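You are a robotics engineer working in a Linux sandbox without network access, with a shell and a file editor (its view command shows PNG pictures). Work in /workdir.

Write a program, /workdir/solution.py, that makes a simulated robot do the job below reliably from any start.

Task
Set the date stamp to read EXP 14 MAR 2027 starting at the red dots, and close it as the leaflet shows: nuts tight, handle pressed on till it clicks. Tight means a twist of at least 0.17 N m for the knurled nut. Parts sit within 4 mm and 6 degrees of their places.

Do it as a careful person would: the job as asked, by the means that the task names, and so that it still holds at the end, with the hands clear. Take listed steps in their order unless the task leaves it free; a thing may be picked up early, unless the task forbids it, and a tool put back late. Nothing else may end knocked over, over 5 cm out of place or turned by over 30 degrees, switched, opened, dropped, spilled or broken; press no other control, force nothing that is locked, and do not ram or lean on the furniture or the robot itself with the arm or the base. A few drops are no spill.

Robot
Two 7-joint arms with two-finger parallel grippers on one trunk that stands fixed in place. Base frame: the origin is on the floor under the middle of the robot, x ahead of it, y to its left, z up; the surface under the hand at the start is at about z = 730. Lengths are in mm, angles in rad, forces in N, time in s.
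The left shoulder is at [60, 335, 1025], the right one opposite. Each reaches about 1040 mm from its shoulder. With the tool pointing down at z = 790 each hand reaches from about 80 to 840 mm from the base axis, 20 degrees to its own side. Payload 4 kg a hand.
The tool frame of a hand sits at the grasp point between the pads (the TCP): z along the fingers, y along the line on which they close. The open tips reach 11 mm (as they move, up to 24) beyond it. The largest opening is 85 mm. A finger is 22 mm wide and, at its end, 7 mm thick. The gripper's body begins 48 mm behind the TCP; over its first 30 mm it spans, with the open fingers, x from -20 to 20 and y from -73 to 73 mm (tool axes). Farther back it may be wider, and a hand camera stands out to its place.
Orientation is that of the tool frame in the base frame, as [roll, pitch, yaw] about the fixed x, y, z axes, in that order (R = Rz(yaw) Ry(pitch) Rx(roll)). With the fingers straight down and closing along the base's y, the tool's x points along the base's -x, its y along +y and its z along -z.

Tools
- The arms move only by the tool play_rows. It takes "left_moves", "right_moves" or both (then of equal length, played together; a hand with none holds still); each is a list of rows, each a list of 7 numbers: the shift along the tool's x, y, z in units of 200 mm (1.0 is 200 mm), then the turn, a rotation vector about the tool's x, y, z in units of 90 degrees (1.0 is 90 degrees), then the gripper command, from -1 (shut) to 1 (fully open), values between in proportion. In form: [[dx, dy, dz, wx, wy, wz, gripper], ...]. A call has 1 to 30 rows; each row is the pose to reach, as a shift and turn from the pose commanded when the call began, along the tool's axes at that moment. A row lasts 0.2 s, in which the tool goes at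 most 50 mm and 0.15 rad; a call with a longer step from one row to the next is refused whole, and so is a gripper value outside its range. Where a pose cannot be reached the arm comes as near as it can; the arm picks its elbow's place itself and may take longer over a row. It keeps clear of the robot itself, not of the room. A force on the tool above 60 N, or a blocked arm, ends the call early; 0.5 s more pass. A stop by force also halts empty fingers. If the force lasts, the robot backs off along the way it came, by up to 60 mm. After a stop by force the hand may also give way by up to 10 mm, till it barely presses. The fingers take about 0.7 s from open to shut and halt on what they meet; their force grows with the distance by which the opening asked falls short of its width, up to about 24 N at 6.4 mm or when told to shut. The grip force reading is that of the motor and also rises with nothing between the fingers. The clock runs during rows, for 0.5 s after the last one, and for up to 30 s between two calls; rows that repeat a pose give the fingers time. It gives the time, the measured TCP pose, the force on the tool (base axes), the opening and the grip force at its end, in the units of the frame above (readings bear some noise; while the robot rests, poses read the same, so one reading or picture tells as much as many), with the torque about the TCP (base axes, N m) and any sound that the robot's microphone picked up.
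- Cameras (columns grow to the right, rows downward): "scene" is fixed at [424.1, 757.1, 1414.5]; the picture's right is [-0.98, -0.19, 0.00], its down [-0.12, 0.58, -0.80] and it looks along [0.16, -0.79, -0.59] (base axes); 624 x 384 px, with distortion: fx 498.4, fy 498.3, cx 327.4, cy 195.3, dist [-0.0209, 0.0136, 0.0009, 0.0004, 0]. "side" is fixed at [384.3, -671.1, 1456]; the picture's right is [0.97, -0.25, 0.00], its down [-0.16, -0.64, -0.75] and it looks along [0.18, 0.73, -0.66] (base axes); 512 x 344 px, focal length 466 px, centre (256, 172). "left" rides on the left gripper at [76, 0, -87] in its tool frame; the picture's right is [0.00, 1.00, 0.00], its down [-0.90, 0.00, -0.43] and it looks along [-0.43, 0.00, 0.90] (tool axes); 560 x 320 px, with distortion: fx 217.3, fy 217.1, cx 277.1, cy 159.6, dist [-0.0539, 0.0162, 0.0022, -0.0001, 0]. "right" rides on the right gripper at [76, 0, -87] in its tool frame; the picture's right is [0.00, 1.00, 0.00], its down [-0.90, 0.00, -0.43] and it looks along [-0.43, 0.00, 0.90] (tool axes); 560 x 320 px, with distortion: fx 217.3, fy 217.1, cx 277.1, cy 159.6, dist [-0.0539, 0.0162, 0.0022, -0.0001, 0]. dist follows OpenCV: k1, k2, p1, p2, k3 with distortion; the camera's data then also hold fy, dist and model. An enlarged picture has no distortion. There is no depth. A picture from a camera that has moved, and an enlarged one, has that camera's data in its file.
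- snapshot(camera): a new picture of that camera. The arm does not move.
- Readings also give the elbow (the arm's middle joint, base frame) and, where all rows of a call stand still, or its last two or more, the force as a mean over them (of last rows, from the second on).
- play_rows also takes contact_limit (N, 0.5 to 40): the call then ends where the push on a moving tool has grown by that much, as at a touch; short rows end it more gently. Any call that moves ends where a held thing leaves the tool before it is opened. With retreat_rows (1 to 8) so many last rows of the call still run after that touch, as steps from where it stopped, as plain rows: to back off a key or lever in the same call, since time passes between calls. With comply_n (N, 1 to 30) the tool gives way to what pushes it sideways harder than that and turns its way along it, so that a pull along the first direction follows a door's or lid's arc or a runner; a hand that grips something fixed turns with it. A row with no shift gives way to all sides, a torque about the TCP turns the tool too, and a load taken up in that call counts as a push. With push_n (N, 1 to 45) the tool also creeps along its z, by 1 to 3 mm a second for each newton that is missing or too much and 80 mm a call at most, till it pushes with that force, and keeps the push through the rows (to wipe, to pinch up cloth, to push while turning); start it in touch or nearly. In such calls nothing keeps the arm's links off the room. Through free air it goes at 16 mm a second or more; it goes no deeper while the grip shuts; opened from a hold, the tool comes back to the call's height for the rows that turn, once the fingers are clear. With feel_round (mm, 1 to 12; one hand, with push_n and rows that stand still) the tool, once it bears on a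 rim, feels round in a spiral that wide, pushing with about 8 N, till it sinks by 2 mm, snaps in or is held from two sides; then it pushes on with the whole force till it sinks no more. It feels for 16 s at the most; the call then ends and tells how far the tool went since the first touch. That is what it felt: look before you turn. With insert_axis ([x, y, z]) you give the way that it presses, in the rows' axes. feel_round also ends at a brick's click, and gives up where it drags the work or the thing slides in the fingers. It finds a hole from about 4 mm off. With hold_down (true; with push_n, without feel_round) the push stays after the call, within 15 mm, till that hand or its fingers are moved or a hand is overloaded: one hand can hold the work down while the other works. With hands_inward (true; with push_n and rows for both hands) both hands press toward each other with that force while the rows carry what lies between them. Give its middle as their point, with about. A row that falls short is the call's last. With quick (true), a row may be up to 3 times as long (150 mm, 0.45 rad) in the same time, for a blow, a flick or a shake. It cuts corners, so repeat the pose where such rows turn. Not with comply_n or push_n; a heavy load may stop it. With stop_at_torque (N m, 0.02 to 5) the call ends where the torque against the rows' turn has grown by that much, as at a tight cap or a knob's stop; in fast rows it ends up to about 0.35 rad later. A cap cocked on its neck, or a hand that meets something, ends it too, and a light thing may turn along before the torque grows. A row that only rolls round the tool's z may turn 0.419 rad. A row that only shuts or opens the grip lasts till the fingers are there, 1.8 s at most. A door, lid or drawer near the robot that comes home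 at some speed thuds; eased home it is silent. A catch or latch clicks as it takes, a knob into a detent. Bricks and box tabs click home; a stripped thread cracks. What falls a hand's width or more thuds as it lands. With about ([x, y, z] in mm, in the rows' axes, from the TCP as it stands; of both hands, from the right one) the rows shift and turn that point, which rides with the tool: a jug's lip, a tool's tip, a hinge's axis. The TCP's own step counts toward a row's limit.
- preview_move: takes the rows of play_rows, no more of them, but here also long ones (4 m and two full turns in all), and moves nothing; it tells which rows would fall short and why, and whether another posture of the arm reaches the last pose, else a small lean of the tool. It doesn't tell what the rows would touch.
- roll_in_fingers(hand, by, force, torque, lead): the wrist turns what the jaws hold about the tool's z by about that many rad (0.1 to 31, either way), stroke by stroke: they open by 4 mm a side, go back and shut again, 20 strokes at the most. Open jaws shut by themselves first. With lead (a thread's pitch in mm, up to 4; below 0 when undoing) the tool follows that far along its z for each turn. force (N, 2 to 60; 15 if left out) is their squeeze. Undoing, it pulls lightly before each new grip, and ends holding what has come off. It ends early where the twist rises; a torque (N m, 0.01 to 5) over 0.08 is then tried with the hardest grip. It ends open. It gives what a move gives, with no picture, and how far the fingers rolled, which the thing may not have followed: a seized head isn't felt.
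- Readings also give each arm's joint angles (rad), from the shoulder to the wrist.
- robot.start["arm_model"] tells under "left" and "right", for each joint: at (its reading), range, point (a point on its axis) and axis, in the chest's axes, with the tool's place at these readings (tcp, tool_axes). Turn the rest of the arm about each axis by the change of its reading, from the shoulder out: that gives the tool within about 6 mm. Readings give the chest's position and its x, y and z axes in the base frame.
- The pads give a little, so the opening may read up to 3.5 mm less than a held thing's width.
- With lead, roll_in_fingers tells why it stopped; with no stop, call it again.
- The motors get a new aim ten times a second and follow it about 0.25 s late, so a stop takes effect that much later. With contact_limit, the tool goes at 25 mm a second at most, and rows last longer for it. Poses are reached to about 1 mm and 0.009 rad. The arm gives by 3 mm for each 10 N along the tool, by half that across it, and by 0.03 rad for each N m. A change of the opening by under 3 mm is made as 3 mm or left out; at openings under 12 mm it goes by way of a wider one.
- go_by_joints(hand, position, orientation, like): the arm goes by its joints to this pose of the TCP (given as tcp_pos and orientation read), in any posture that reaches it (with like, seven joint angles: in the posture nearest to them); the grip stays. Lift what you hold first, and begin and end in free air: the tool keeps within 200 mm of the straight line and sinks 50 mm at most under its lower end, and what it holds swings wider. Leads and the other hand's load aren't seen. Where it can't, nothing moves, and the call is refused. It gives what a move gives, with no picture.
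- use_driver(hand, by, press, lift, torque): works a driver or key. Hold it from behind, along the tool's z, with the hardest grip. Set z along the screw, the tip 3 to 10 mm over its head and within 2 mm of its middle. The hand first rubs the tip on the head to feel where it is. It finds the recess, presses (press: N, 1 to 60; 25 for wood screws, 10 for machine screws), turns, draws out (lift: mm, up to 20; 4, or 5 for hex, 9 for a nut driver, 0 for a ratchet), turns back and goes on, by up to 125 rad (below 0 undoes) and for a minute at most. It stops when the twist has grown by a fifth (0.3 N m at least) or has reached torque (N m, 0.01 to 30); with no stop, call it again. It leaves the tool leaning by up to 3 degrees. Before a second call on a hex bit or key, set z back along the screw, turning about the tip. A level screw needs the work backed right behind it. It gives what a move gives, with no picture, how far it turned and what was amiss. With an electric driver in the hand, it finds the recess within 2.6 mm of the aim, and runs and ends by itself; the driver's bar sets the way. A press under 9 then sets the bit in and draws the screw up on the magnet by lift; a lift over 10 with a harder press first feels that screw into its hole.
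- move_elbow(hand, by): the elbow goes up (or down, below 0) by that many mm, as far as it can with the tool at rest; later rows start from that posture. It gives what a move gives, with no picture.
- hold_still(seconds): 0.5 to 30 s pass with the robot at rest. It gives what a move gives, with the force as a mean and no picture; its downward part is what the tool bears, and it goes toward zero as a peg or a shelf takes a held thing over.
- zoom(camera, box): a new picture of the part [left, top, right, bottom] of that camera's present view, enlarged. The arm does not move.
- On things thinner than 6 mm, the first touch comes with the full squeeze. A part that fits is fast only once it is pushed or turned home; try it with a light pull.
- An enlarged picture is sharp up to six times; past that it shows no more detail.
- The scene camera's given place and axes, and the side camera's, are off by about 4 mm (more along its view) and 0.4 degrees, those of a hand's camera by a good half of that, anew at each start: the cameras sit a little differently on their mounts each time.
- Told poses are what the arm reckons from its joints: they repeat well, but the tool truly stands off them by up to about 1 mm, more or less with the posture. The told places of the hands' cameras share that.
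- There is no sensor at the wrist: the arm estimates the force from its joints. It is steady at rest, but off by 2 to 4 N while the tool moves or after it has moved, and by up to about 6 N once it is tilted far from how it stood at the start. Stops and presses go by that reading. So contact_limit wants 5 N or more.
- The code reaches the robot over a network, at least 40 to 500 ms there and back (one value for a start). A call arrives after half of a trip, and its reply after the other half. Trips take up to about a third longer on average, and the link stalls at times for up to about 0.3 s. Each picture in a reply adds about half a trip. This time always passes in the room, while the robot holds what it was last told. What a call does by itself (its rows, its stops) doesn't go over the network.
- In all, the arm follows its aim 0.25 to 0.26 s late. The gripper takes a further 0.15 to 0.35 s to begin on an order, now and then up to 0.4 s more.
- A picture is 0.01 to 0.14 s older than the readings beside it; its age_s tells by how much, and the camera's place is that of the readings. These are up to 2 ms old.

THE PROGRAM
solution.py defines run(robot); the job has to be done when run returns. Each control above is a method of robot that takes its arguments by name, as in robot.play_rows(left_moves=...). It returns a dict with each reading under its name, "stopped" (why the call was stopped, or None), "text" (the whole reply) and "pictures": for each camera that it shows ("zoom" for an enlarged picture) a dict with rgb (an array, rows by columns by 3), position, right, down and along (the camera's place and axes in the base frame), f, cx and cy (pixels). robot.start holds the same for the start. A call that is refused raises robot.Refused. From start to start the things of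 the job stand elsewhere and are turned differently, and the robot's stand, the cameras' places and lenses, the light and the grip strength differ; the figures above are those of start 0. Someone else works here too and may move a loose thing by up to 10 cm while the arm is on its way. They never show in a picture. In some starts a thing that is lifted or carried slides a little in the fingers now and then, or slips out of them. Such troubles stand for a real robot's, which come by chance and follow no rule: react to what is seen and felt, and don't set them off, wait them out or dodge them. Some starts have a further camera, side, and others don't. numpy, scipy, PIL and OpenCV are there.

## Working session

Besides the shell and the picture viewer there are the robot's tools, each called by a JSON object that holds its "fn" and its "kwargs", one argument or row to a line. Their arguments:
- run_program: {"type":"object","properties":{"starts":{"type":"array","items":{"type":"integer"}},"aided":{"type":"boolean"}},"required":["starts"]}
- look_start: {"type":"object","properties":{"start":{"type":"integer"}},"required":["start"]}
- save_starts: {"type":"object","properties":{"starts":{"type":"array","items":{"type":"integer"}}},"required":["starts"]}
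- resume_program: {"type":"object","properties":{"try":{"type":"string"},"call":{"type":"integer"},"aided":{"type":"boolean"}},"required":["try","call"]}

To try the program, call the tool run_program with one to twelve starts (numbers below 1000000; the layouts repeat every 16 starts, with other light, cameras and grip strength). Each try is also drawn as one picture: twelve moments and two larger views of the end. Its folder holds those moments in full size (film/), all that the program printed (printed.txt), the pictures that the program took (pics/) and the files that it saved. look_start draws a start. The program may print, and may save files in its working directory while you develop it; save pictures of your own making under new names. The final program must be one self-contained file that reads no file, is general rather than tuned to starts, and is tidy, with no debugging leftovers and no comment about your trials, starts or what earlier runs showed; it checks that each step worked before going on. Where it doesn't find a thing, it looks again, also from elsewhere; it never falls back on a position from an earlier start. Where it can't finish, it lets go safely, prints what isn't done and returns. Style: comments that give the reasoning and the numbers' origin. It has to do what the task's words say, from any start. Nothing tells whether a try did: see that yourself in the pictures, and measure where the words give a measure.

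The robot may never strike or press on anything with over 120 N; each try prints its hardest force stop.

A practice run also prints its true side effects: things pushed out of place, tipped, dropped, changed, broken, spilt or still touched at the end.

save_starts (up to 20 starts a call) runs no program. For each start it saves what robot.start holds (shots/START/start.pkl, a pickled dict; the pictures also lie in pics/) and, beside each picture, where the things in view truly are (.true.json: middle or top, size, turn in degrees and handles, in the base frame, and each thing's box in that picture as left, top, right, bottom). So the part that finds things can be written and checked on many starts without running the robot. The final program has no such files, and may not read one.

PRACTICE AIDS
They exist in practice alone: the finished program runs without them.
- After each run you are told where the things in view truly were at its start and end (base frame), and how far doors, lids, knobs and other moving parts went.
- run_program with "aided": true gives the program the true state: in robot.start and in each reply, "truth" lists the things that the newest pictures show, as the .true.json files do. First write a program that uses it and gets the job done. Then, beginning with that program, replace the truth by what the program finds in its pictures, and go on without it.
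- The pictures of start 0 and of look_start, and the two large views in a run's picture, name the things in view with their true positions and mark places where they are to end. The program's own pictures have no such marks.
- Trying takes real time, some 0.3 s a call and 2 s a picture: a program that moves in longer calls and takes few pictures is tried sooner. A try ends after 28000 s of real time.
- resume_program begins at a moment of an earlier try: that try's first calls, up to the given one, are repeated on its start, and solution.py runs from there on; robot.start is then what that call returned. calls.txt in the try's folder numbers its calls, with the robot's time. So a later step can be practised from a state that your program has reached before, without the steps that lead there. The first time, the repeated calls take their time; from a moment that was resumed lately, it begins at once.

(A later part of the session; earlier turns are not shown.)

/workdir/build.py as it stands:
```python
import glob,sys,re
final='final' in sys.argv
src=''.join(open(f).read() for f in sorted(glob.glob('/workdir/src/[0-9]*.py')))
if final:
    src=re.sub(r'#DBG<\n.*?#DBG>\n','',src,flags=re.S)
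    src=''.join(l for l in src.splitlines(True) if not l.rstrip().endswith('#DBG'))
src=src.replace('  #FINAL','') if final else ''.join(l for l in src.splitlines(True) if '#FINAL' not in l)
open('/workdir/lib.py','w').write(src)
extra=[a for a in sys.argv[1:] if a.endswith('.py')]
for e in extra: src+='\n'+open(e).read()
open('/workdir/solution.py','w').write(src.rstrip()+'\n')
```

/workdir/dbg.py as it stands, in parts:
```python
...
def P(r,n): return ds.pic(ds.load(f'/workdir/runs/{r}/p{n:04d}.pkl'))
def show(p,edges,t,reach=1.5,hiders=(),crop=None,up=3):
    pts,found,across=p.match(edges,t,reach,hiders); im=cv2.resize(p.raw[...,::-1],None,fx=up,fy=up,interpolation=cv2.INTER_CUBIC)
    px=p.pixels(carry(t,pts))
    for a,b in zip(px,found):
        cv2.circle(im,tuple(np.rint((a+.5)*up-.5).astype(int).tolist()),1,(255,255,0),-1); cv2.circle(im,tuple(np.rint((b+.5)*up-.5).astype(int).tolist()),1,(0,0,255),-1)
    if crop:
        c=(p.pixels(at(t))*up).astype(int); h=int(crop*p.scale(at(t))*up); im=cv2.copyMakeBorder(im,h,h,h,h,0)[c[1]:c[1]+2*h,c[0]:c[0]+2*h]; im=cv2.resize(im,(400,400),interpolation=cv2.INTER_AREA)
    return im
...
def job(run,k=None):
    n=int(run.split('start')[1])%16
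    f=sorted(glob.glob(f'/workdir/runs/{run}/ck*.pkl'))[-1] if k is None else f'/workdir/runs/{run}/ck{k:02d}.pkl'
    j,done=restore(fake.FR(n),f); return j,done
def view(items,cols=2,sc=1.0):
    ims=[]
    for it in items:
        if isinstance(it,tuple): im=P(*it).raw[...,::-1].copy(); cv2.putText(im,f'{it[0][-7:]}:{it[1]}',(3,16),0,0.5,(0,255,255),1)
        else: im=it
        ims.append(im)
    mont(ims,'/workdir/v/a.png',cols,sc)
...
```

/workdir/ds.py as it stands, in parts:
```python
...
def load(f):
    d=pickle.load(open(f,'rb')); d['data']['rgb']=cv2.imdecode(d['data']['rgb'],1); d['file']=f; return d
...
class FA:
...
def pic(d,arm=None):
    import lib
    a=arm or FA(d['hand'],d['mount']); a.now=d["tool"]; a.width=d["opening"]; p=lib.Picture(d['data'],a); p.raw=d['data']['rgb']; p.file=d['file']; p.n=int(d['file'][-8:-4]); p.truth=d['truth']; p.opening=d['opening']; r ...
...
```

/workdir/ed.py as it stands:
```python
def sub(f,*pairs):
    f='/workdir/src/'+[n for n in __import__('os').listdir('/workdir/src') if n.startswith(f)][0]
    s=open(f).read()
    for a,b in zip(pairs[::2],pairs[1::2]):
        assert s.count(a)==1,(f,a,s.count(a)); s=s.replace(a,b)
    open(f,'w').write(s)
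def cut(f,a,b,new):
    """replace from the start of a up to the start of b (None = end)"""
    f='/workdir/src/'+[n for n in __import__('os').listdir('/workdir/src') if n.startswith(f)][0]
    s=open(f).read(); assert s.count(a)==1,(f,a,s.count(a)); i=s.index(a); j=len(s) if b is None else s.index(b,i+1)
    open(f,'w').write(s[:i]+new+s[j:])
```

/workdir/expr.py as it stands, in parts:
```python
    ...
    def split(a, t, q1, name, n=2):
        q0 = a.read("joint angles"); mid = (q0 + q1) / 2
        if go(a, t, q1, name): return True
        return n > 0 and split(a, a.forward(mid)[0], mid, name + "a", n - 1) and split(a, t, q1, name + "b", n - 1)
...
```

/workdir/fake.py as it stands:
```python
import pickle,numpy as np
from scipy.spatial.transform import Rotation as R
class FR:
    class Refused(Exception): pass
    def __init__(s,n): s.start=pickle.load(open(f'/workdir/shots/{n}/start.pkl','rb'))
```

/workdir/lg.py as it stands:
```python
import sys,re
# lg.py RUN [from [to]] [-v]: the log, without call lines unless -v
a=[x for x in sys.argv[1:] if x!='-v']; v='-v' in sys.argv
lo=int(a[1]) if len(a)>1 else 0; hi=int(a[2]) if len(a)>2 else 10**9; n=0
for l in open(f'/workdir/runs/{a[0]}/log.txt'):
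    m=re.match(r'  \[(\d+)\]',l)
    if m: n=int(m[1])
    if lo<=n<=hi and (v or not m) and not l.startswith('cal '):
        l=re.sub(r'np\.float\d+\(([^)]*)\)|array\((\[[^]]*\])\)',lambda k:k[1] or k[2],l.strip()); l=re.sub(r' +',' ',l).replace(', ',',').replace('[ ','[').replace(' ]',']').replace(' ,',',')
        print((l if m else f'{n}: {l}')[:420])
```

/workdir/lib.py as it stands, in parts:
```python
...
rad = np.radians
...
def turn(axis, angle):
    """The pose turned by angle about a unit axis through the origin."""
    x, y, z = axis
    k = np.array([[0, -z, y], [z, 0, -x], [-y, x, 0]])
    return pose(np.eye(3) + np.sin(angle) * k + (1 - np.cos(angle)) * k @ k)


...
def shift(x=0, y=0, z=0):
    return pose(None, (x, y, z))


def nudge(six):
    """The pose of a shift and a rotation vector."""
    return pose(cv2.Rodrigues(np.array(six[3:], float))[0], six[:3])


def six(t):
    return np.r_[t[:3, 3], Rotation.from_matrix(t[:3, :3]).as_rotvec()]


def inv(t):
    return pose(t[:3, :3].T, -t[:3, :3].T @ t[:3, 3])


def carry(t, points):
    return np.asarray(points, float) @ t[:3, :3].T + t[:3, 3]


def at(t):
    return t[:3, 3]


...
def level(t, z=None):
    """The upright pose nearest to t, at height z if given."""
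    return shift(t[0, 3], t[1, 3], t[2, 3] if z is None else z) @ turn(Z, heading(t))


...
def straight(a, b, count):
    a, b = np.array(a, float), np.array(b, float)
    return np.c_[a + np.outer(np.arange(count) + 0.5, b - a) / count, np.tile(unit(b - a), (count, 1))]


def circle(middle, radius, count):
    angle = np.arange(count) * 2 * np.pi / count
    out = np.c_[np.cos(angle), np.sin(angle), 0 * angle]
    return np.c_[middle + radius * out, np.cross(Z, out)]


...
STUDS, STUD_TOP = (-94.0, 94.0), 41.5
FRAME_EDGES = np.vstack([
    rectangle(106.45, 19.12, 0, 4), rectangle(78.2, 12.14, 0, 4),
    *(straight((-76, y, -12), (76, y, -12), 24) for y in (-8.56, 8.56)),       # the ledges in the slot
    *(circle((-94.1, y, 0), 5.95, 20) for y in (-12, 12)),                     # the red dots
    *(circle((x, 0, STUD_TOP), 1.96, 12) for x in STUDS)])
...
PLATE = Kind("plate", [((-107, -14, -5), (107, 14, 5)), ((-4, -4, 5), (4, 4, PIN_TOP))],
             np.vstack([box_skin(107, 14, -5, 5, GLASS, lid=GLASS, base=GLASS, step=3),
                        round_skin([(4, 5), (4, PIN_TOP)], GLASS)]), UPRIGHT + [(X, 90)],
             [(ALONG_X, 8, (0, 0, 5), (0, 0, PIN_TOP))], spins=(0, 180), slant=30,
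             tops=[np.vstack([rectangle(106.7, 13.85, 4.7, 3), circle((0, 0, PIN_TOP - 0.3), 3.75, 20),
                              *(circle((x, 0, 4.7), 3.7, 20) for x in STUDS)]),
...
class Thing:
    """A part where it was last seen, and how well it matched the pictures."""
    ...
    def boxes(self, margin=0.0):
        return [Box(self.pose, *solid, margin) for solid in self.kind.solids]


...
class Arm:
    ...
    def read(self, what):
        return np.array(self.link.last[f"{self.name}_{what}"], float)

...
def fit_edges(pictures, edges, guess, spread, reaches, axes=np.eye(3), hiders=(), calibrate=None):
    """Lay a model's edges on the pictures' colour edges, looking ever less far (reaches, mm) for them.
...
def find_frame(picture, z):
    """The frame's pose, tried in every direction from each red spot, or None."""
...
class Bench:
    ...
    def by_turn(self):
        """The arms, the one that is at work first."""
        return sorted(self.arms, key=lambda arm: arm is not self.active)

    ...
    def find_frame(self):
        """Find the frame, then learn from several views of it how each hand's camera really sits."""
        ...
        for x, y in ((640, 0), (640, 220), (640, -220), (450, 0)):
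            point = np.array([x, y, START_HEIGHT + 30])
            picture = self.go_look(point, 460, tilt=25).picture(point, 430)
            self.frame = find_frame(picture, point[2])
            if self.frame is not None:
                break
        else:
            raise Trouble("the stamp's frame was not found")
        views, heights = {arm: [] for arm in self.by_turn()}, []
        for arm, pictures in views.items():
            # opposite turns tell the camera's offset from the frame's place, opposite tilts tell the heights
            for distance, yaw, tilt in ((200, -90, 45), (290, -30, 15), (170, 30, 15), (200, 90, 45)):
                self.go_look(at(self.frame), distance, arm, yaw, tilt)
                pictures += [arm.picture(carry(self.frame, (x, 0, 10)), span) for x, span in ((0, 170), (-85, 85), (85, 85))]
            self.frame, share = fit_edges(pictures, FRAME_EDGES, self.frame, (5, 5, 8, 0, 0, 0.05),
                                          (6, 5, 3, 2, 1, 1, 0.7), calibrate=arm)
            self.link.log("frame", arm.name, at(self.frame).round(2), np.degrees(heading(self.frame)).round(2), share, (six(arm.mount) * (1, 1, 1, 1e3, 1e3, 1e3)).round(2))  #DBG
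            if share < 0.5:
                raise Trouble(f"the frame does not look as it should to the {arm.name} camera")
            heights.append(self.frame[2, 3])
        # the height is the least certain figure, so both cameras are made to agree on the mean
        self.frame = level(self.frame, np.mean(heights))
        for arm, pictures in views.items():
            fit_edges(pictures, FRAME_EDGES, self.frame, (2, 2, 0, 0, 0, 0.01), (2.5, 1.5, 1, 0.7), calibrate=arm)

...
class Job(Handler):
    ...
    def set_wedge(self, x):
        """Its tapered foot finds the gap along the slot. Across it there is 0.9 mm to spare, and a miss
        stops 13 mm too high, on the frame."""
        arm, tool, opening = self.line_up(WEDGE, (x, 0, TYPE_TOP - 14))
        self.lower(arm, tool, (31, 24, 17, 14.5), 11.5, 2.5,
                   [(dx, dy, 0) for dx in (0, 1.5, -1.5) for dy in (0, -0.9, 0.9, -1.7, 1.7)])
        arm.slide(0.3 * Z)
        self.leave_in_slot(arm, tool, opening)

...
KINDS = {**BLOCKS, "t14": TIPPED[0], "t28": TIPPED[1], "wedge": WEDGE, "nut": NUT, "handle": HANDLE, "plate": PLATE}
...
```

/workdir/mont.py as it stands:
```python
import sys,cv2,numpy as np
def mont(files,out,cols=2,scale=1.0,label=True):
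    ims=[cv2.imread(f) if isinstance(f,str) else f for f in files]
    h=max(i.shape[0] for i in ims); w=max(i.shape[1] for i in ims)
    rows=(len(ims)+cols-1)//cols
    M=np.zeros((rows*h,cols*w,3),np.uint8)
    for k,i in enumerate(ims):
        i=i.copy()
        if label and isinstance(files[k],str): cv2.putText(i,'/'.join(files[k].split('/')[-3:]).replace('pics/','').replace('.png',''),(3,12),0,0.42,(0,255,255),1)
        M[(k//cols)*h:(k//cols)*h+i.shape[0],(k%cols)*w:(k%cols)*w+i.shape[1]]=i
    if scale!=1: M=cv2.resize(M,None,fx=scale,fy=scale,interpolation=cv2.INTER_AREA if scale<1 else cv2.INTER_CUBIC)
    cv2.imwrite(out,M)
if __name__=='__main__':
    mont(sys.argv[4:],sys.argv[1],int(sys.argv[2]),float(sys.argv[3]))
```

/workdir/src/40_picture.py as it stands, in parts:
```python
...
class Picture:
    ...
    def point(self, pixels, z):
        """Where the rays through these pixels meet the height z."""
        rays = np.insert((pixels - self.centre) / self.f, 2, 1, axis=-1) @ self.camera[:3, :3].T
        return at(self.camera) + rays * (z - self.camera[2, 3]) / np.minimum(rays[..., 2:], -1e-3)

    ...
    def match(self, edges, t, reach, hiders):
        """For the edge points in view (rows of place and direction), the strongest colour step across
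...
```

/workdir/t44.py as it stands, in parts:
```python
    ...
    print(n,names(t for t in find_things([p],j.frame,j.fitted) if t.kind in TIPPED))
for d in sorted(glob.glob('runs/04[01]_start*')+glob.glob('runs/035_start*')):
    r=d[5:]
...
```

View /workdir/v/a.png

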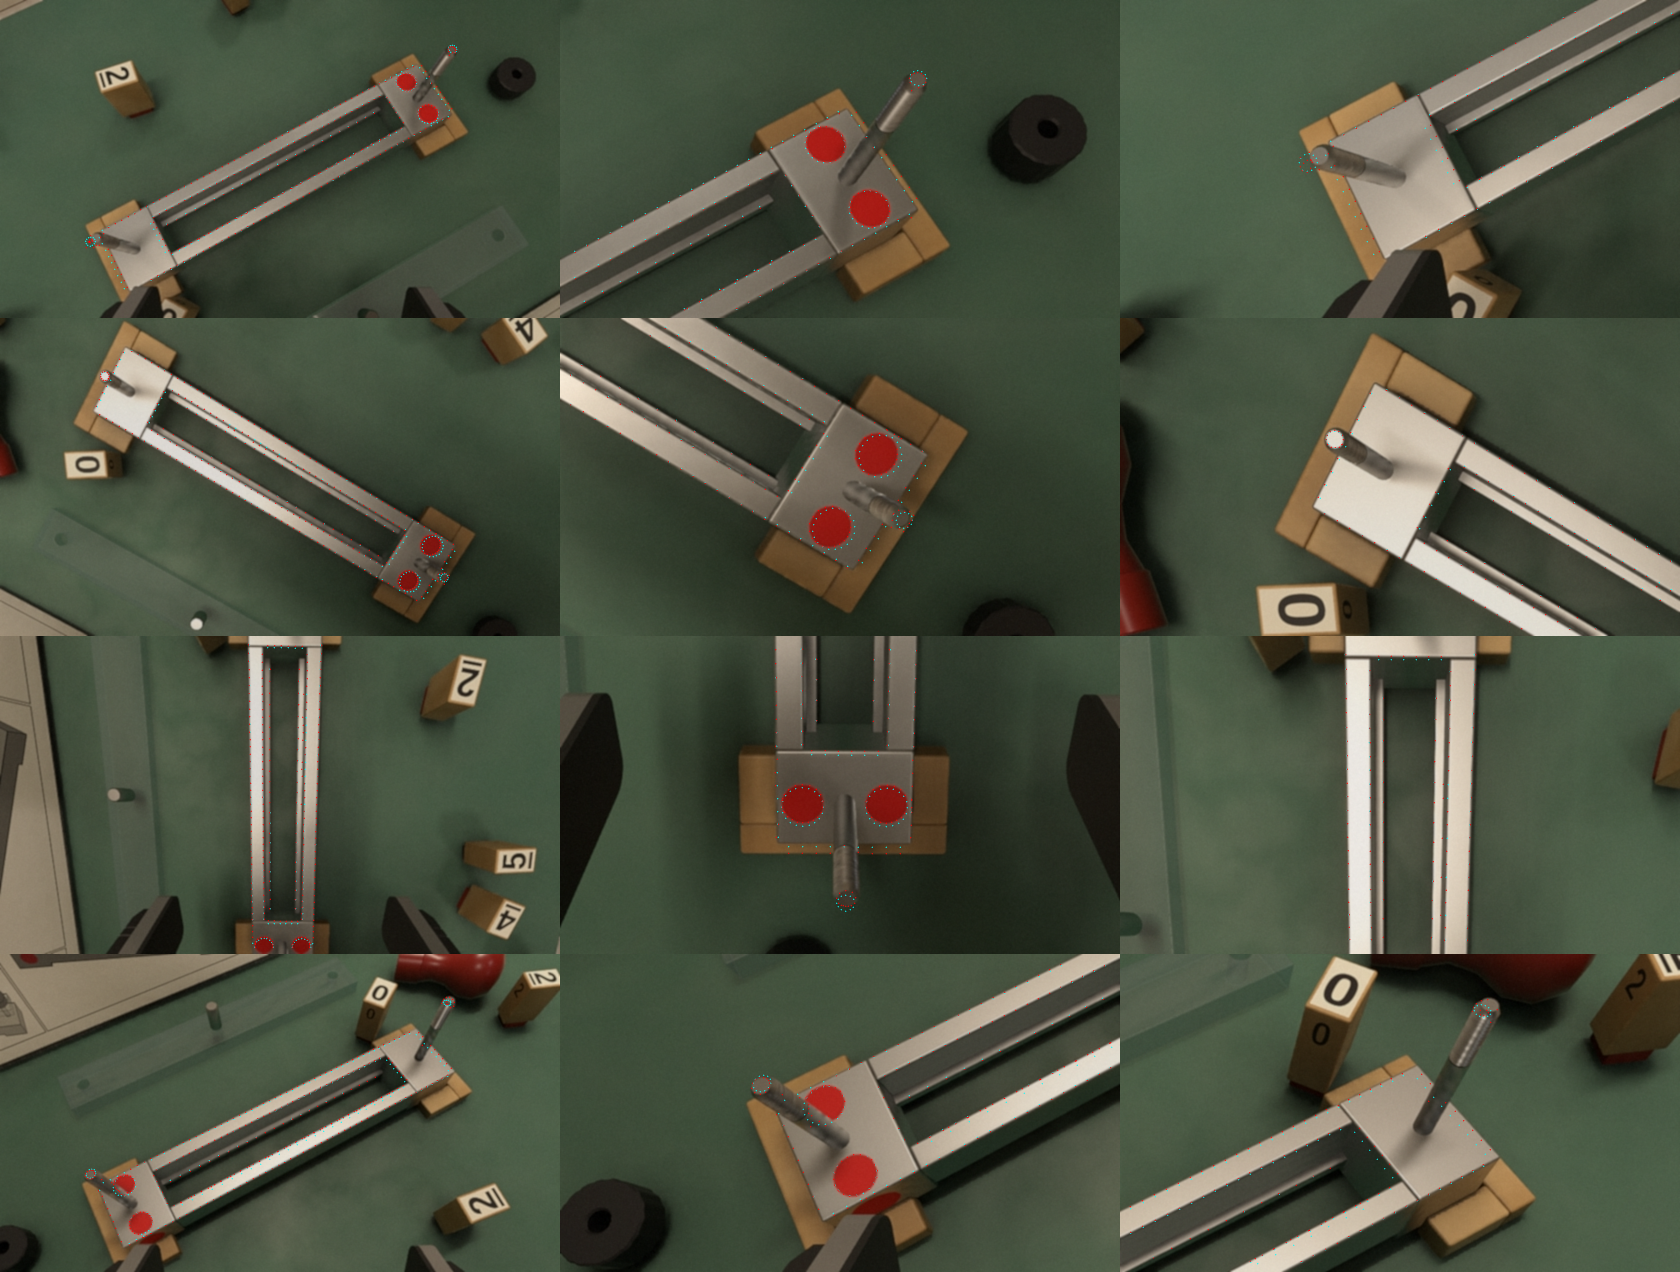

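```bash
cd /workdir && cat > t45.py <<'E'
from dbg import *
import sys,os,re,time
runs=sorted(d[5:] for d in glob.glob('runs/03[35]_start*')+glob.glob('runs/04[01]_start*') if os.path.exists(d+'/ck00.pkl'))
if len(sys.argv)>2: runs=runs[int(sys.argv[1])::int(sys.argv[2])]
else: runs=sys.argv[1].split(',')
FR={0:(695,25,-90),2:(695,25,-90),10:(695,25,-90),15:(695,25,-90),1:(695,75,-90),6:(695,75,-90),9:(695,75,-90),14:(695,75,-90),3:(575,45,0),4:(575,45,0),11:(575,45,0),5:(695,-25,-90),7:(695,-25,-90),8:(695,-25,-90),12:(625,-5,0),13:(695,-125,-90)}
for r in runs:
    log=open(f'runs/{r}/log.txt').read()
    head=log[:[m.start() for m in re.finditer('\nframe ',log)][1]]
    pics=[(int(a),b) for a,b in re.findall(r'\[(\d+)\] picture (\w+)',head)]
    first=P(r,pics[-25][0]); first.arm.mount=np.eye(4); frame0=find_frame(first,760)
    x,y,h=FR[int(r.split('start')[1])%16]; true=shift(x,y,761)@turn(Z,rad(h))
    frame=frame0
    for group in (pics[-24:-12],pics[-12:]):
        arm=ds.FA(group[0][1]); ps=[]
        for n,_ in group: ps.append(ds.pic(ds.load(f'runs/{r}/p{n:04d}.pkl'),arm))
        out=[]
        for reaches in ((6,5,3,2,1,1,0.7),(3,3,2,2,1,1,0.7),(2,2,2,1.5,1,1,0.7)):
            arm.mount=np.eye(4); t0=time.time()
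            t,share=fit_edges(ps,FRAME_EDGES,frame,(5,5,8,0,0,0.05),reaches,calibrate=arm)
            t2,share2=fit_edges(ps,FRAME_EDGES,t,(5,5,8,0,0,0.05),(3,2,2,1,1,0.7),calibrate=arm)
            out.append((share,t,share2,t2))
        print(r,arm.name,*[f'{s:.2f} {six(inv(true)@t)[:3].round(1)} {s2:.2f}' for s,t,s2,t2 in out],round(time.time()-t0,1),flush=True)
        frame=out[0][1]
E
python3 t45.py 041_start116,040_start115,035_start92
```

```text
041_start116 right 0.89 [-0.4  0.3  0.8] 0.89 0.89 [-0.4  0.3  0.8] 0.89 0.89 [-0.4  0.3  0.8] 0.89 0.7
041_start116 left 0.72 [1.1 0.7 2.1] 0.72 0.72 [1.1 0.7 2.1] 0.72 0.72 [1.1 0.7 2.1] 0.69 0.9
040_start115 left 0.82 [-1.2  1.9 -1.9] 0.82 0.82 [-1.2  1.9 -1.9] 0.82 0.82 [-1.2  1.9 -1.9] 0.83 0.8
040_start115 right 0.90 [ 0.2  0.5 -0.4] 0.90 0.90 [ 0.2  0.5 -0.4] 0.90 0.90 [ 0.2  0.5 -0.4] 0.90 0.7
035_start92 right 0.81 [ 0.3 -0.4 -1.1] 0.81 0.81 [ 0.3 -0.4 -1.1] 0.82 0.49 [3.5 3.  2.2] 0.52 1.0
035_start92 left 0.94 [-0.2  0.3  0.3] 0.93 0.93 [-0.2  0.3  0.3] 0.93 0.94 [-0.2  0.3  0.3] 0.93 0.8
```

```bash
cd /workdir && cat > t46.py <<'E'
from dbg import *
import sys,re
r=sys.argv[1]; log=open(f'runs/{r}/log.txt').read()
head=log[:[m.start() for m in re.finditer('\nframe ',log)][1]]
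pics=[(int(a),b) for a,b in re.findall(r'\[(\d+)\] picture (\w+)',head)]
true=shift(575,45,761)
for group in (pics[-24:-12],pics[-12:]):
    arm=ds.FA(group[0][1]); ps=[ds.pic(ds.load(f'runs/{r}/p{n:04d}.pkl'),arm) for n,_ in group]
    for k in range(4):
        t,s=fit_edges(ps[3*k:3*k+3],FRAME_EDGES,true,(10,10,10,.05,.05,.05),(6,5,4,3,3,2,2,1,1,.7))
        cam=ps[3*k].camera; d=inv(cam)@true@inv(t)@cam
        print(arm.name,k,round(s,2),'frame',six(inv(true)@t)*(1,1,1,1e3,1e3,1e3),'as mount',six(d)*(1,1,1,1e3,1e3,1e3), at(ps[3*k].tool).round())
E
python3 t46.py 041_start116; python3 lg.py 041_start116 23 41 -v | cut -c1-200 | grep -v picture
```

```text
right 0 0.94 frame [-1.28 -0.87 -0.49  5.97  0.01  2.38] as mount [-2.14 -1.37 -0.02  0.    6.42  0.25] [479.  45. 819.]
right 1 0.95 frame [-1.9  -0.45  0.2   5.89  3.3   1.11] as mount [-2.15 -0.98  0.05  3.28  5.61  2.13] [522.  45. 948.]
right 2 0.95 frame [ 0.29 -1.38  0.24  2.41  7.13  1.37] as mount [-2.19 -0.84  0.12  1.47  7.01  2.69] [547.   1. 827.]
right 3 0.78 frame [ 1.11 -0.01 -0.05 -3.32  6.69  4.69] as mount [-2.7  -0.66  0.15 -0.5   8.59  1.92] [618. -35. 818.]
left 0 0.85 frame [-1.33  2.34  1.98 17.53 -6.58 -3.93] as mount [-1.5   2.56  2.86 18.49 -3.59 -3.37] [615. 115. 836.]
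left 1 0.91 frame [ 0.19  0.8   3.37  5.73 -7.32 -5.9 ] as mount [-2.08 -0.82  3.28  1.32 10.12 -4.14] [550.  89. 949.]
left 2 0.93 frame [ 1.48 -0.93  4.19  7.96  1.12 -6.53] as mount [-2.22  0.91  4.45  1.11  8.99 -5.02] [524.  45. 829.]
left 3 0.8 frame [ 1.74 -2.48  5.42  5.   -7.65 -6.  ] as mount [-1.46 -0.95  5.22 -8.18 -5.86 -4.28] [528. -35. 821.]
23: frame right [574.63 45.28 761.79] 0.08 0.8922929631402585 [-1.72 -0.87 -0.57 1.67 3.24 0.34]
[24] 56.1 go_by_joints right p[369.9,-400.2,1170.4] F[1.9,0.8,-0.1] T[0.03,0.45,0.11] w85.0 g0.1
[25] 62.8 go_by_joints left p[615.1,115.0,835.5] F[-0.5,2.2,2.6] T[0.04,-0.46,0.21] w85.0 g0.1
[29] 68.4 go_by_joints left p[549.6,89.0,949.1] F[-1.0,0.4,1.0] T[0.07,-0.34,-0.07] w85.0 g0.1
[33] 75.0 go_by_joints left p[524.1,45.4,829.1] F[-0.2,1.4,-0.1] T[-0.11,-0.05,-0.02] w85.0 g0.1
[37] 80.1 go_by_joints left p[528.1,-35.3,820.6] F[-2.5,-2.8,0.9] T[0.23,-0.08,-0.29] w85.0 g0.1
40: frame left [576.13 45.72 763.14] -0.34 0.7179930795847751 [-1.59 -1.02 2.03 1.14 0.17 0.15]
[41] 89.3 go_by_joints left p[279.9,-58.5,999.4] F[-0.7,-0.2,0.4] T[0.06,-0.27,-0.06] w85.0 g0.0
```

```bash
cd /workdir && python3 lg.py 041_start116 330 342 -v | cut -c1-200;  python3 lg.py 041_start116 466 489 -v | cut -c1-170 | tail -22; python3 - <<'E'
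from dbg import *
r='041_start116'; j,_=job(r,8)
ims=[]
for n in (334,402,470,489):
    p=P(r,n); ims.append(cv2.resize(show(p,FRAME_EDGES,j.frame,1.5,up=2),None,fx=.75,fy=.75,interpolation=cv2.INTER_AREA))
view(ims,2,1)
E
```

```text
[330] picture right f592.0
330: lift [0. 27. 50.] [0. 27. 0.]
[331] 667.8 play_rows right p[653.3,-99.4,834.9] F[0.3,1.5,-0.9] T[-0.26,0.09,-0.22] w21.8 g31.9
[332] 677.2 go_by_joints right p[651.9,45.0,841.4] F[1.2,2.2,-0.2] T[-0.24,0.07,-0.06] w21.8 g31.4
[333] picture right f592.0
333: held ([0.6,0.,-0.],[0.,0.,0.],1.0)
[334] picture right f422.9
334: local [1.17 0.58 0.] 0.86
[335] 679.3 play_rows right {'contact_limit': 8.0} p[652.1,46.0,822.2] F[0.5,-0.2,0.8] T[-0.03,0.12,0.05] w21.8 g32.4
[336] 680.4 play_rows right {'contact_limit': 8.0} p[652.6,46.1,814.3] F[0.2,1.8,0.2] T[-0.26,0.13,0.09] w21.8 g31.5
[337] 681.4 play_rows right {'contact_limit': 8.0} p[652.5,45.6,808.8] F[-0.6,0.4,-0.3] T[-0.06,0.03,0.01] w21.8 g31.7
[338] 682.3 play_rows right {'contact_limit': 8.0} p[653.0,46.2,805.2] F[0.7,1.0,0.3] T[-0.14,0.24,-0.01] w21.8 g32.3
[339] 683.8 play_rows right {'contact_limit': 8.0} p[653.1,46.5,804.3] F[-0.3,1.0,0.1] T[-0.16,0.14,-0.05] w21.8 g32.6 stopped in row 4 (right hand): the force on the tool changed by as much as was as
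339: seat [0.59 0.64 13.2] [0 0 0]
[340] 684.6 play_rows right p[652.2,46.0,809.9] F[0.1,2.0,-2.5] T[-0.24,0.11,-0.13] w21.8 g32.0
[341] 685.5 play_rows right {'contact_limit': 8.0} p[652.9,44.2,806.7] F[0.9,0.7,-0.2] T[-0.02,0.24,-0.11] w21.8 g32.1
[342] 687.1 play_rows right {'contact_limit': 8.0} p[653.0,45.0,804.2] F[1.4,0.7,1.5] T[-0.06,0.28,-0.07] w21.8 g31.8 stopped in row 5 (right hand): the force on the tool changed by as much as was ask
342: seat [0.5 0.04 13.1] [0. -0.9 0.]
[475] 876.6 play_rows right {'contact_limit': 8.0} p[651.3,46.6,805.6] F[0.4,1.4,0.3] T[-0.29,0.1,0.06] w21.8 g31.8 stopped in row 4 (right hand): the force on the tool c
475: seat [0.96 0.65 13.4] [0 0 0]
[476] 877.4 play_rows right p[651.0,46.1,811.5] F[1.2,0.7,-1.8] T[-0.15,0.11,-0.05] w21.8 g31.9
[477] 878.3 play_rows right {'contact_limit': 8.0} p[650.6,44.9,808.1] F[0.5,0.5,-1.6] T[-0.21,0.02,-0.03] w21.8 g31.9
[478] 879.8 play_rows right {'contact_limit': 8.0} p[650.7,45.2,805.5] F[0.7,1.5,0.6] T[-0.31,0.11,-0.05] w21.8 g32.2 stopped in row 4 (right hand): the force on the tool
478: seat [0.37 0.14 13.3] [0. -0.9 0.]
[479] 880.6 play_rows right p[650.4,45.1,811.5] F[0.2,2.1,-1.1] T[-0.33,0.06,-0.08] w21.8 g31.6
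[480] 881.5 play_rows right {'contact_limit': 8.0} p[649.6,46.7,807.7] F[-0.4,1.4,-1.1] T[-0.28,-0.02,0.02] w21.8 g31.5
[481] 883.1 play_rows right {'contact_limit': 8.0} p[650.5,46.4,805.3] F[0.5,1.4,0.9] T[-0.34,0.14,0.0] w21.8 g32.5 stopped in row 5 (right hand): the force on the tool c
481: seat [0.16 -0.46 13.1] [0. 0.9 0.]
[482] 883.9 play_rows right p[650.5,46.4,811.0] F[0.4,1.6,-1.0] T[-0.36,0.16,-0.13] w21.8 g32.0
[483] 884.8 play_rows right {'contact_limit': 8.0} p[650.4,44.3,808.2] F[-1.4,1.6,-0.4] T[-0.31,-0.09,0.01] w21.8 g31.4
[484] 886.8 play_rows right {'contact_limit': 8.0} p[649.8,45.3,797.8] F[1.8,2.2,-2.2] T[-0.34,0.31,-0.02] w21.8 g31.8 stopped in row 6 (right hand): the force on the too
484: seat [-0.53 1.04 5.6] [0. -1.7 0.]
[485] 888.1 play_rows right {'contact_limit': 8.0} p[649.7,44.8,792.3] F[-0.4,1.4,0.3] T[-0.24,0.41,0.12] w21.8 g31.9
485: follow 0.1
[486] 888.9 play_rows right p[649.7,44.8,792.3] F[-0.8,1.5,0.0] T[-0.22,0.43,0.1] w21.8 g32.2
[487] 890.4 play_rows right p[650.5,44.6,792.7] F[1.6,1.7,1.4] T[-0.27,0.31,0.0] w30.0 g0.1
[488] 891.8 play_rows right p[650.3,45.3,842.5] F[1.8,2.1,0.0] T[-0.31,0.37,-0.09] w30.0 g0.1
[489] picture right f805.4
489: check ([-0.09,-0.72,0.],0.91)
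489: == done 9 at call 489
```

View /workdir/v/a.png

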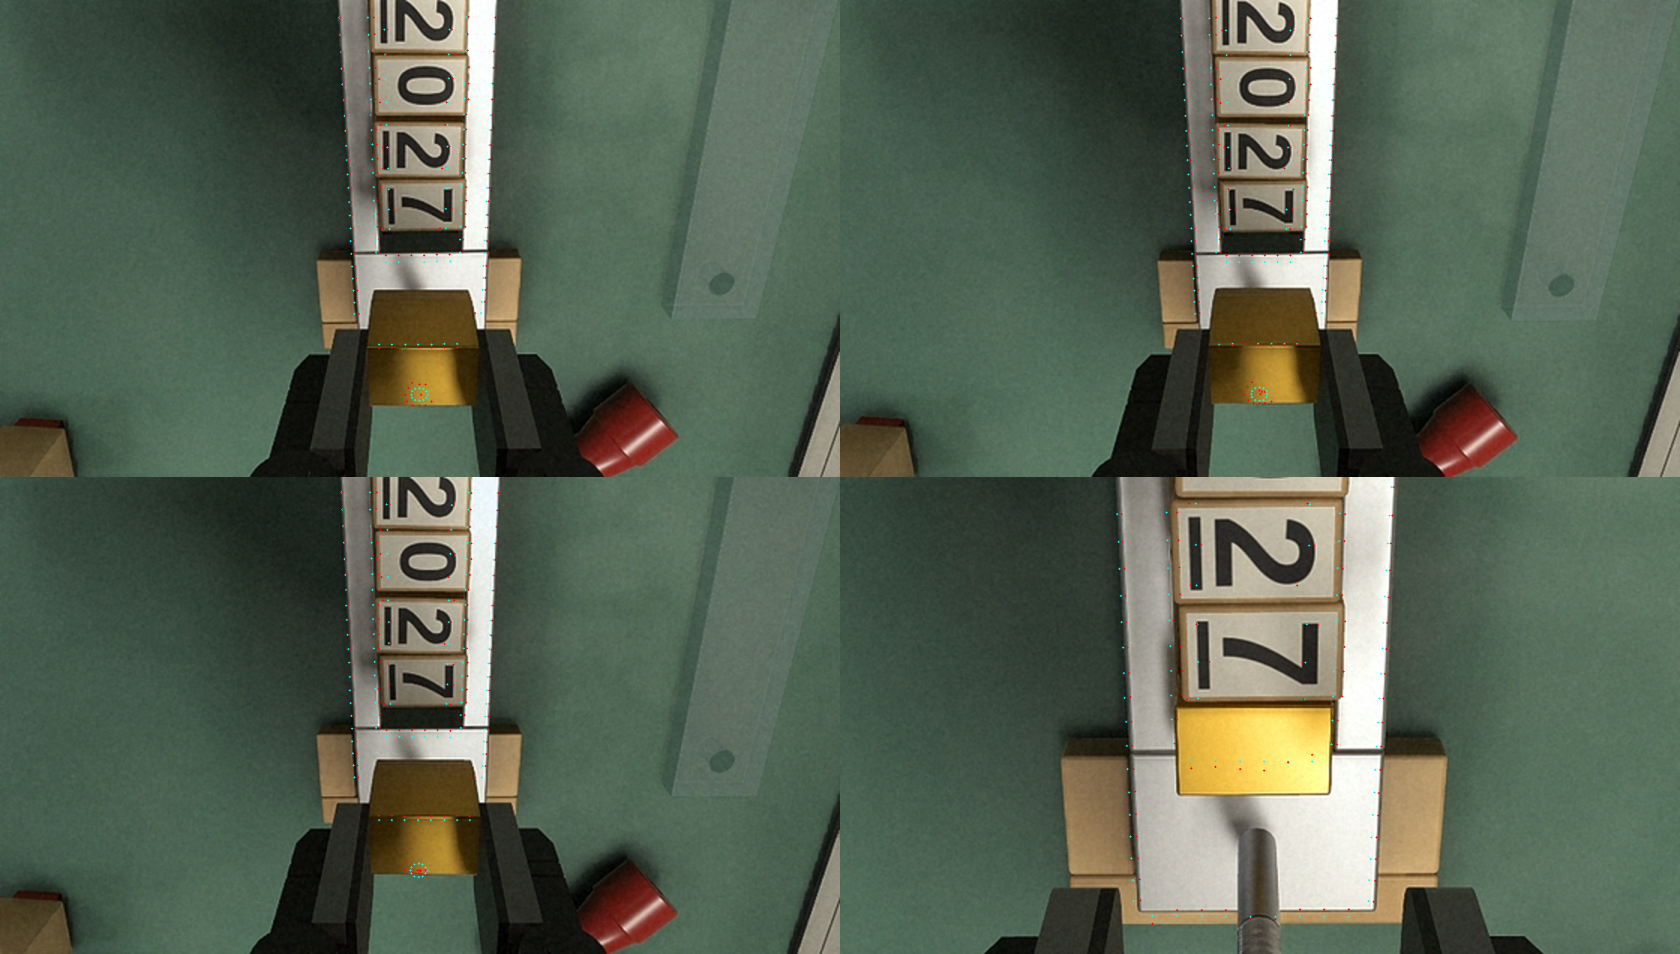

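```bash
cd /workdir && cat > t47.py <<'E'
from dbg import *
import sys,os,re,pickle
runs=sorted(d[5:] for d in glob.glob('runs/035_start*')+glob.glob('runs/04[01]_start*') if os.path.exists(d+'/ck01.pkl'))
def edges(step):
    return np.vstack([*(straight((-x+1,s*y,0),(x-1,s*y,0),int(2*x/4)) for x,y in ((106.45,19.12),(78.2,12.14)) for s in (-1,1)),
      *(straight((s*x,-y+1,0),(s*x,y-1,0),int(2*y/step)) for x,y in ((106.45,19.12),(78.2,12.14)) for s in (-1,1)),
      *(straight((-76, y, -12), (76, y, -12), 24) for y in (-8.56, 8.56)),*(circle((-94.1, y, 0), 5.95, 20) for y in (-12, 12)),*(circle((x, 0, STUD_TOP), 1.96, 12) for x in STUDS)])
E2=edges(1.5); out=[]
for r in runs[int(sys.argv[1])::2]:
    done=-1;n=0
    for l in open(f'runs/{r}/log.txt'):
        if m:=re.match(r'  \[(\d+)\]',l): n=int(m[1])
        if m:=re.match(r'== done (\d+)',l): done=int(m[1]); j,_=job(r,done)
        if l.startswith('local'):
            d=ds.load(f'runs/{r}/p{n:04d}.pkl'); p=ds.pic(d)
            things=[t for t in j.fitted if t.kind is not PLATE]
            if d['held']: things.append(Thing(KINDS[d['held'][0]],d['tool']@d['held'][1]))
            hid=[b for t in things for b in t.boxes()]; pt=p.point(p.size/2,j.frame[2,3]); res=[]
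            for E in (FRAME_EDGES,E2):
                for dx in (0,-2,2):
                    t,s=fit_edges([p],E,j.frame@shift(dx),(1,1,0,0,0,.003),(2.5,1.5,1,.8) if dx==0 else (1.5,1.5,1,.8),hiders=hid)
                    res.append((*(carry(inv(j.frame)@t@inv(j.frame),pt)-carry(inv(j.frame),pt))[:2],s))
            out.append((r,n,done+1,np.array(res)))
pickle.dump(out,open(f'/tmp/loc{sys.argv[1]}.pkl','wb'))
E
(timeout 560 python3 t47.py 0 & timeout 560 python3 t47.py 1; wait); cat > t48.py <<'E'
import pickle,numpy as np
np.set_printoptions(suppress=True,precision=2,linewidth=170)
o=pickle.load(open('/tmp/loc0.pkl','rb'))+pickle.load(open('/tmp/loc1.pkl','rb')); print(len(o))
for step in range(1,15):
    R=np.array([x[3] for x in o if x[2]==step])
    b1=R[np.arange(len(R)),R[:,:3,2].argmax(1)]; b2=R[np.arange(len(R)),3+R[:,3:,2].argmax(1)]
    print(step,len(R),'share',np.percentile(R[:,0,2],[5,50]).round(2),*[f'| {a[:,0].mean():.2f} {a[:,0].std():.2f} {abs(a[:,0]).max():.1f}' for a in (R[:,0],b1,R[:,3],b2)],(abs(b2[:,0]-R[:,0,0])>1).sum())
for r,n,s,R in o:
    b=R[3+R[3:,2].argmax()]
    if abs(b[0]-R[0,0])>1.2 and s>=9 and b[2]>.42: print(r,n,s,R[0],R[3:].ravel())
E
python3 t48.py
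```

```text
643
1 34 share [0.67 0.73] | 0.03 0.52 1.6 | 0.11 0.67 2.0 | -0.06 0.59 1.7 | 0.01 0.68 2.0 2
2 34 share [0.78 0.81] | -0.15 0.56 1.9 | -0.17 0.57 1.9 | -0.20 0.56 2.0 | -0.23 0.56 2.0 0
3 34 share [0.71 0.76] | -0.24 0.56 1.3 | -0.35 0.74 3.0 | -0.38 0.58 1.4 | -0.41 0.76 3.0 1
4 33 share [0.53 0.62] | -0.04 0.16 0.7 | -0.04 1.63 2.9 | -0.09 0.33 1.5 | -0.00 1.62 3.0 21
5 33 share [0.63 0.72] | -0.47 0.41 1.1 | -0.78 0.68 2.9 | -0.74 0.66 2.9 | -0.74 0.67 2.9 4
6 34 share [0.62 0.7 ] | 0.05 0.53 1.1 | -0.08 0.70 1.9 | 0.08 0.60 1.2 | 0.24 0.90 3.7 2
7 33 share [0.65 0.74] | 0.33 0.56 1.3 | 0.59 1.23 3.2 | 0.71 0.74 1.9 | 0.91 1.17 3.3 18
8 33 share [0.74 0.87] | -0.37 0.46 1.1 | -0.66 0.70 2.5 | -0.42 0.48 1.2 | -0.40 1.07 3.1 5
9 33 share [0.74 0.88] | -0.24 0.61 1.2 | -0.38 0.94 2.5 | -0.34 0.65 1.3 | -0.52 1.10 3.6 7
10 31 share [0.75 0.95] | 0.17 0.55 1.4 | 0.17 0.55 1.4 | 0.20 0.55 1.3 | 0.19 0.55 1.3 0
11 62 share [0.57 0.78] | -0.02 0.57 1.2 | -0.00 0.62 1.5 | -0.12 0.60 1.2 | -0.10 0.60 1.2 0
12 62 share [0.6  0.81] | 0.02 0.83 1.9 | -0.03 0.88 2.0 | 0.01 0.86 1.9 | 0.01 0.87 1.9 0
13 124 share [0.62 0.85] | 0.17 0.77 1.9 | 0.21 0.87 2.4 | 0.14 0.84 2.2 | 0.16 0.87 2.3 1
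14 63 share [0.44 0.66] | 0.02 0.56 1.5 | 0.06 0.80 2.2 | 0.01 0.57 1.5 | -0.05 0.85 2.5 6
040_start109 606 14 [-0.11 -0.87  0.5 ] [-0.11 -0.87  0.5  -1.45 -0.91  0.59  2.   -0.88  0.46]
040_start115 294 9 [ 0.36 -0.4   0.88] [-0.48 -0.4   0.76 -0.94 -0.41  0.78  0.47 -0.39  0.75]
040_start115 503 14 [-0.32  1.38  0.56] [-0.23  1.38  0.54 -2.16  1.4   0.61  1.88  1.29  0.58]
041_start124 554 14 [-0.43 -0.91  0.44] [-0.48 -0.91  0.43 -2.49 -0.93  0.48  1.9  -0.93  0.4 ]
040_start105 313 9 [-0.19  0.23  0.83] [-0.14  0.22  0.68 -3.61  0.22  0.76  1.66  0.23  0.62]
040_start107 323 9 [-0.69 -0.76  0.75] [-0.76 -0.76  0.67 -0.8  -0.76  0.67  2.61 -0.77  0.68]
040_start107 536 14 [ 0.49 -0.33  0.44] [ 0.51 -0.34  0.43 -2.47 -0.3   0.38  1.71 -0.34  0.46]
040_start110 639 9 [ 0.14 -1.81  0.73] [ 0.13 -1.81  0.67 -1.99 -1.81  0.7   0.21 -1.81  0.66]
040_start114 355 9 [0.1  0.79 0.85] [-0.48  0.79  0.66 -1.33  0.79  0.76  0.19  0.79  0.7 ]
041_start118 275 9 [-0.2  -0.23  0.87] [-0.21 -0.23  0.75 -1.82 -0.23  0.8  -0.13 -0.23  0.74]
041_start123 510 14 [ 0.23 -0.43  0.59] [ 0.22 -0.43  0.58 -1.52 -0.45  0.59  1.89 -0.44  0.54]
041_start127 444 13 [0.25 0.7  0.69] [ 2.25  0.7   0.81 -1.8   0.7   0.74  2.34  0.7   0.81]
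```

```bash
cd /workdir && cat > e_tmp.py <<'E'
from ed import *
sub('70','''        views, heights = {arm: [] for arm in self.by_turn()}, []
''','''        views, found = {arm: [] for arm in self.by_turn()}, []
''','''            heights.append(self.frame[2, 3])
        # the height is the least certain figure, so both cameras are made to agree on the mean
        self.frame = level(self.frame, np.mean(heights))
''','''            found.append(self.frame)
        # each arm has its own errors, so the mean counts, and both cameras are made to agree on its height
        self.frame = found[0] @ nudge(six(inv(found[0]) @ found[1]) / 2)
''')
sub('90','for dx in (0, 1.5, -1.5) for dy','for dx in (0, -2.2, 2.2) for dy')
E
python3 e_tmp.py && python3 build.py && for d in runs/04[01]_start*; do r=${d#runs/}; python3 lg.py $r | sed -n '/done 13/,$p' | awk -v r=$r '/held/{h=$0} /local/{if(!l)l=$0} /seat/{n++; s=$0} /MISSED/{m++} END{if(n)print r, n, "miss",m+0, "|", h, "|", l, "|", s}' | sed -E 's/[0-9]+: //g' ; done | cut -c1-190; echo; for d in runs/04[01]_start*; do python3 lg.py ${d#runs/} | awk '/== done/{printf "%d ", n; n=0} /seat/{n++} END{print ""}'; done
```

```text
040_start104 2 miss 0 | held ([-0.73,-0.98,-0.],[0.,0.,0.],0.47) | local [-0.7 0.02 0.] 0.43 | seat [-0.15 0.52 1.2] [-0.6 1. 0.]
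040_start105 8 miss 1 | held ([-1.55,-1.37,0.],[0.,0.,0.],0.54) | local [-1.24 -0.74 0.] 0.53 | seat [0.2 0.99 1.8] [-1.8 1. 0.]
040_start106 1 miss 1 | held ([-1.47,-0.35,0.],[0.,0.,0.],0.55) | local [0.43 -0.49 0.] 0.8 | seat [0.08 0.88 1.6] [0. 0. 0.]
040_start107 1 miss 0 | held ([-1.8,-0.06,0.],[0.,0.,0.],0.59) | local [0.5 -0.31 0.] 0.44 | seat [0.12 -0.38 1.2] [0. 0. 0.]
040_start109 2 miss 0 | held ([-1.71,-0.28,-0.],[0.,0.,0.],0.53) | local [-0.87 0.11 0.] 0.5 | seat [-0.2 0.62 1.2] [-0.6 1. 0.]
040_start110 20 miss 10 | held ([0.58,1.2,-0.],[0.,0.,0.],0.39) | local [-0.32 0.36 0.] 0.5 | seat [-0.82 0.93 10.5] [2.4 0. 0.]
040_start111 1 miss 0 | held ([-1.67,0.69,0.],[0.,0.,0.],0.55) | local [-0.41 0.08 0.] 0.62 | seat [0.55 0.31 1.4] [0. 0. 0.]
040_start112 12 miss 1 | held ([-1.45,1.67,0.],[0.,0.,0.],0.53) | local [-0.89 -0.75 0.] 0.62 | seat [0.11 0.05 1.1] [1.8 1. 0.]
040_start113 1 miss 0 | held ([1.04,1.27,0.],[0.,0.,0.],0.5) | local [-0.72 0.58 0.] 0.57 | seat [0.82 0.45 1.3] [0. 0. 0.]
040_start114 1 miss 0 | held ([-0.67,-0.1,0.],[0.,0.,0.],0.54) | local [-0.89 0.83 0.] 0.73 | seat [0.02 -0.34 2.] [0. 0. 0.]
040_start115 1 miss 0 | held ([0.49,-0.26,0.],[0.,0.,0.],0.58) | local [0.17 3.27 0.] 0.55 | seat [0.25 -0.08 0.4] [0. 0. 0.]
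041_start116 4 miss 2 | held ([0.03,-1.12,0.11],[-0.,-0.32,-0.],0.8) | local [-0.16 -1.57 0.] 0.34 | seat [0.42 -0.31 1.27] [-1.2 0. 0.]
041_start117 3 miss 0 | held ([-0.2,0.59,-0.8],[0.,0.79,0.],0.76) | local [0.3 -0.18 0.] 0.48 | seat [0.6 0.06 0.53] [0.6 -1. 0.]
041_start118 1 miss 0 | held ([-0.23,0.53,-0.7],[-0.,0.01,0.],0.74) | local [-0.35 -0.44 0.] 0.6 | seat [0.29 0.62 0.8] [0. 0. 0.]
041_start119 1 miss 0 | held ([-0.62,-0.32,-0.19],[-0.,-0.12,0.],0.77) | local [-1.81 -0.45 0.] 0.68 | seat [-0.38 1.67 1.64] [0. 0. 0.]
041_start121 3 miss 0 | held ([-0.78,0.29,-0.06],[0.,1.19,-0.],0.88) | local [-1.7 -0.37 0.] 0.34 | seat [0.1 0.16 1.26] [0.6 -1. 0.]
041_start123 1 miss 0 | held ([0.17,0.23,-0.05],[-0.,1.35,-0.],0.85) | local [0.08 0.71 0.] 0.54 | seat [0.25 -0.3 0.77] [0. 0. 0.]
041_start124 1 miss 0 | held ([0.78,-0.26,0.14],[0.,-0.65,0.],0.79) | local [-0.69 0.53 0.] 0.66 | seat [0.18 -0.18 0.47] [0. 0. 0.]
041_start125 1 miss 0 | held ([-0.33,0.6,-0.51],[0.,0.29,-0.],0.83) | local [1.07 1.48 0.] 0.7 | seat [0.07 0.37 1.12] [0. 0. 0.]
041_start126 17 miss 1 | held ([-0.79,-1.63,0.29],[0.,-4.07,-0.01],0.71) | local [-0.99 0.6 0.] 0.6 | seat [0.65 0.24 0.9] [-1.2 -2.1 0.]
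041_start127 1 miss 0 | held ([-0.25,0.12,-0.4],[-0.,0.46,0.],0.85) | local [-0.34 -0.38 0.] 0.63 | seat [0.44 0.4 1.] [0. 0. 0.]

0 1 1 1 2 1 1 1 2 2 6 1 1 0 2 
0 1 1 1 1 1 1 1 1 13 1 1 1 0 8 
0 1 1 1 1 1 1 1 1 1 2 1 1 0 1 
0 1 1 1 1 1 1 1 1 8 5 1 1 0 1 

0 1 1 1 1 1 1 1 1 1 3 1 1 0 2 
0 2 1 10 1 1 1 4 1 2 2 1 1 0 
0 1 1 1 1 1 1 1 1 1 2 1 1 0 1 
0 1 1 1 1 2 1 1 1 1 2 1 1 0 12 
0 1 1 1 1 1 1 1 1 1 1 1 1 0 1 
0 1 1 1 1 1 1 1 1 12 2 1 1 0 1 
0 1 1 2 1 1 1 1 1 1 13 1 1 0 1 
0 1 1 1 1 1 1 1 1 34 7 1 1 0 4 
0 1 1 1 1 3 1 1 1 5 3 1 1 0 3 
0 1 1 1 1 1 1 1 1 1 1 1 1 0 1 
0 1 1 1 1 1 1 1 1 1 2 1 1 0 1 
0 1 1 
0 1 1 1 1 1 1 1 1 1 1 1 1 0 3 

0 1 1 1 1 1 1 1 1 1 2 1 1 0 1 
0 1 1 1 1 1 1 1 1 4 13 1 1 0 1 
0 1 1 1 1 1 1 1 1 1 1 1 3 0 1 
0 2 1 1 1 1 1 1 1 1 1 1 1 0 17 
0 1 1 1 1 1 1 1 1 2 1 1 1 0 1 
```

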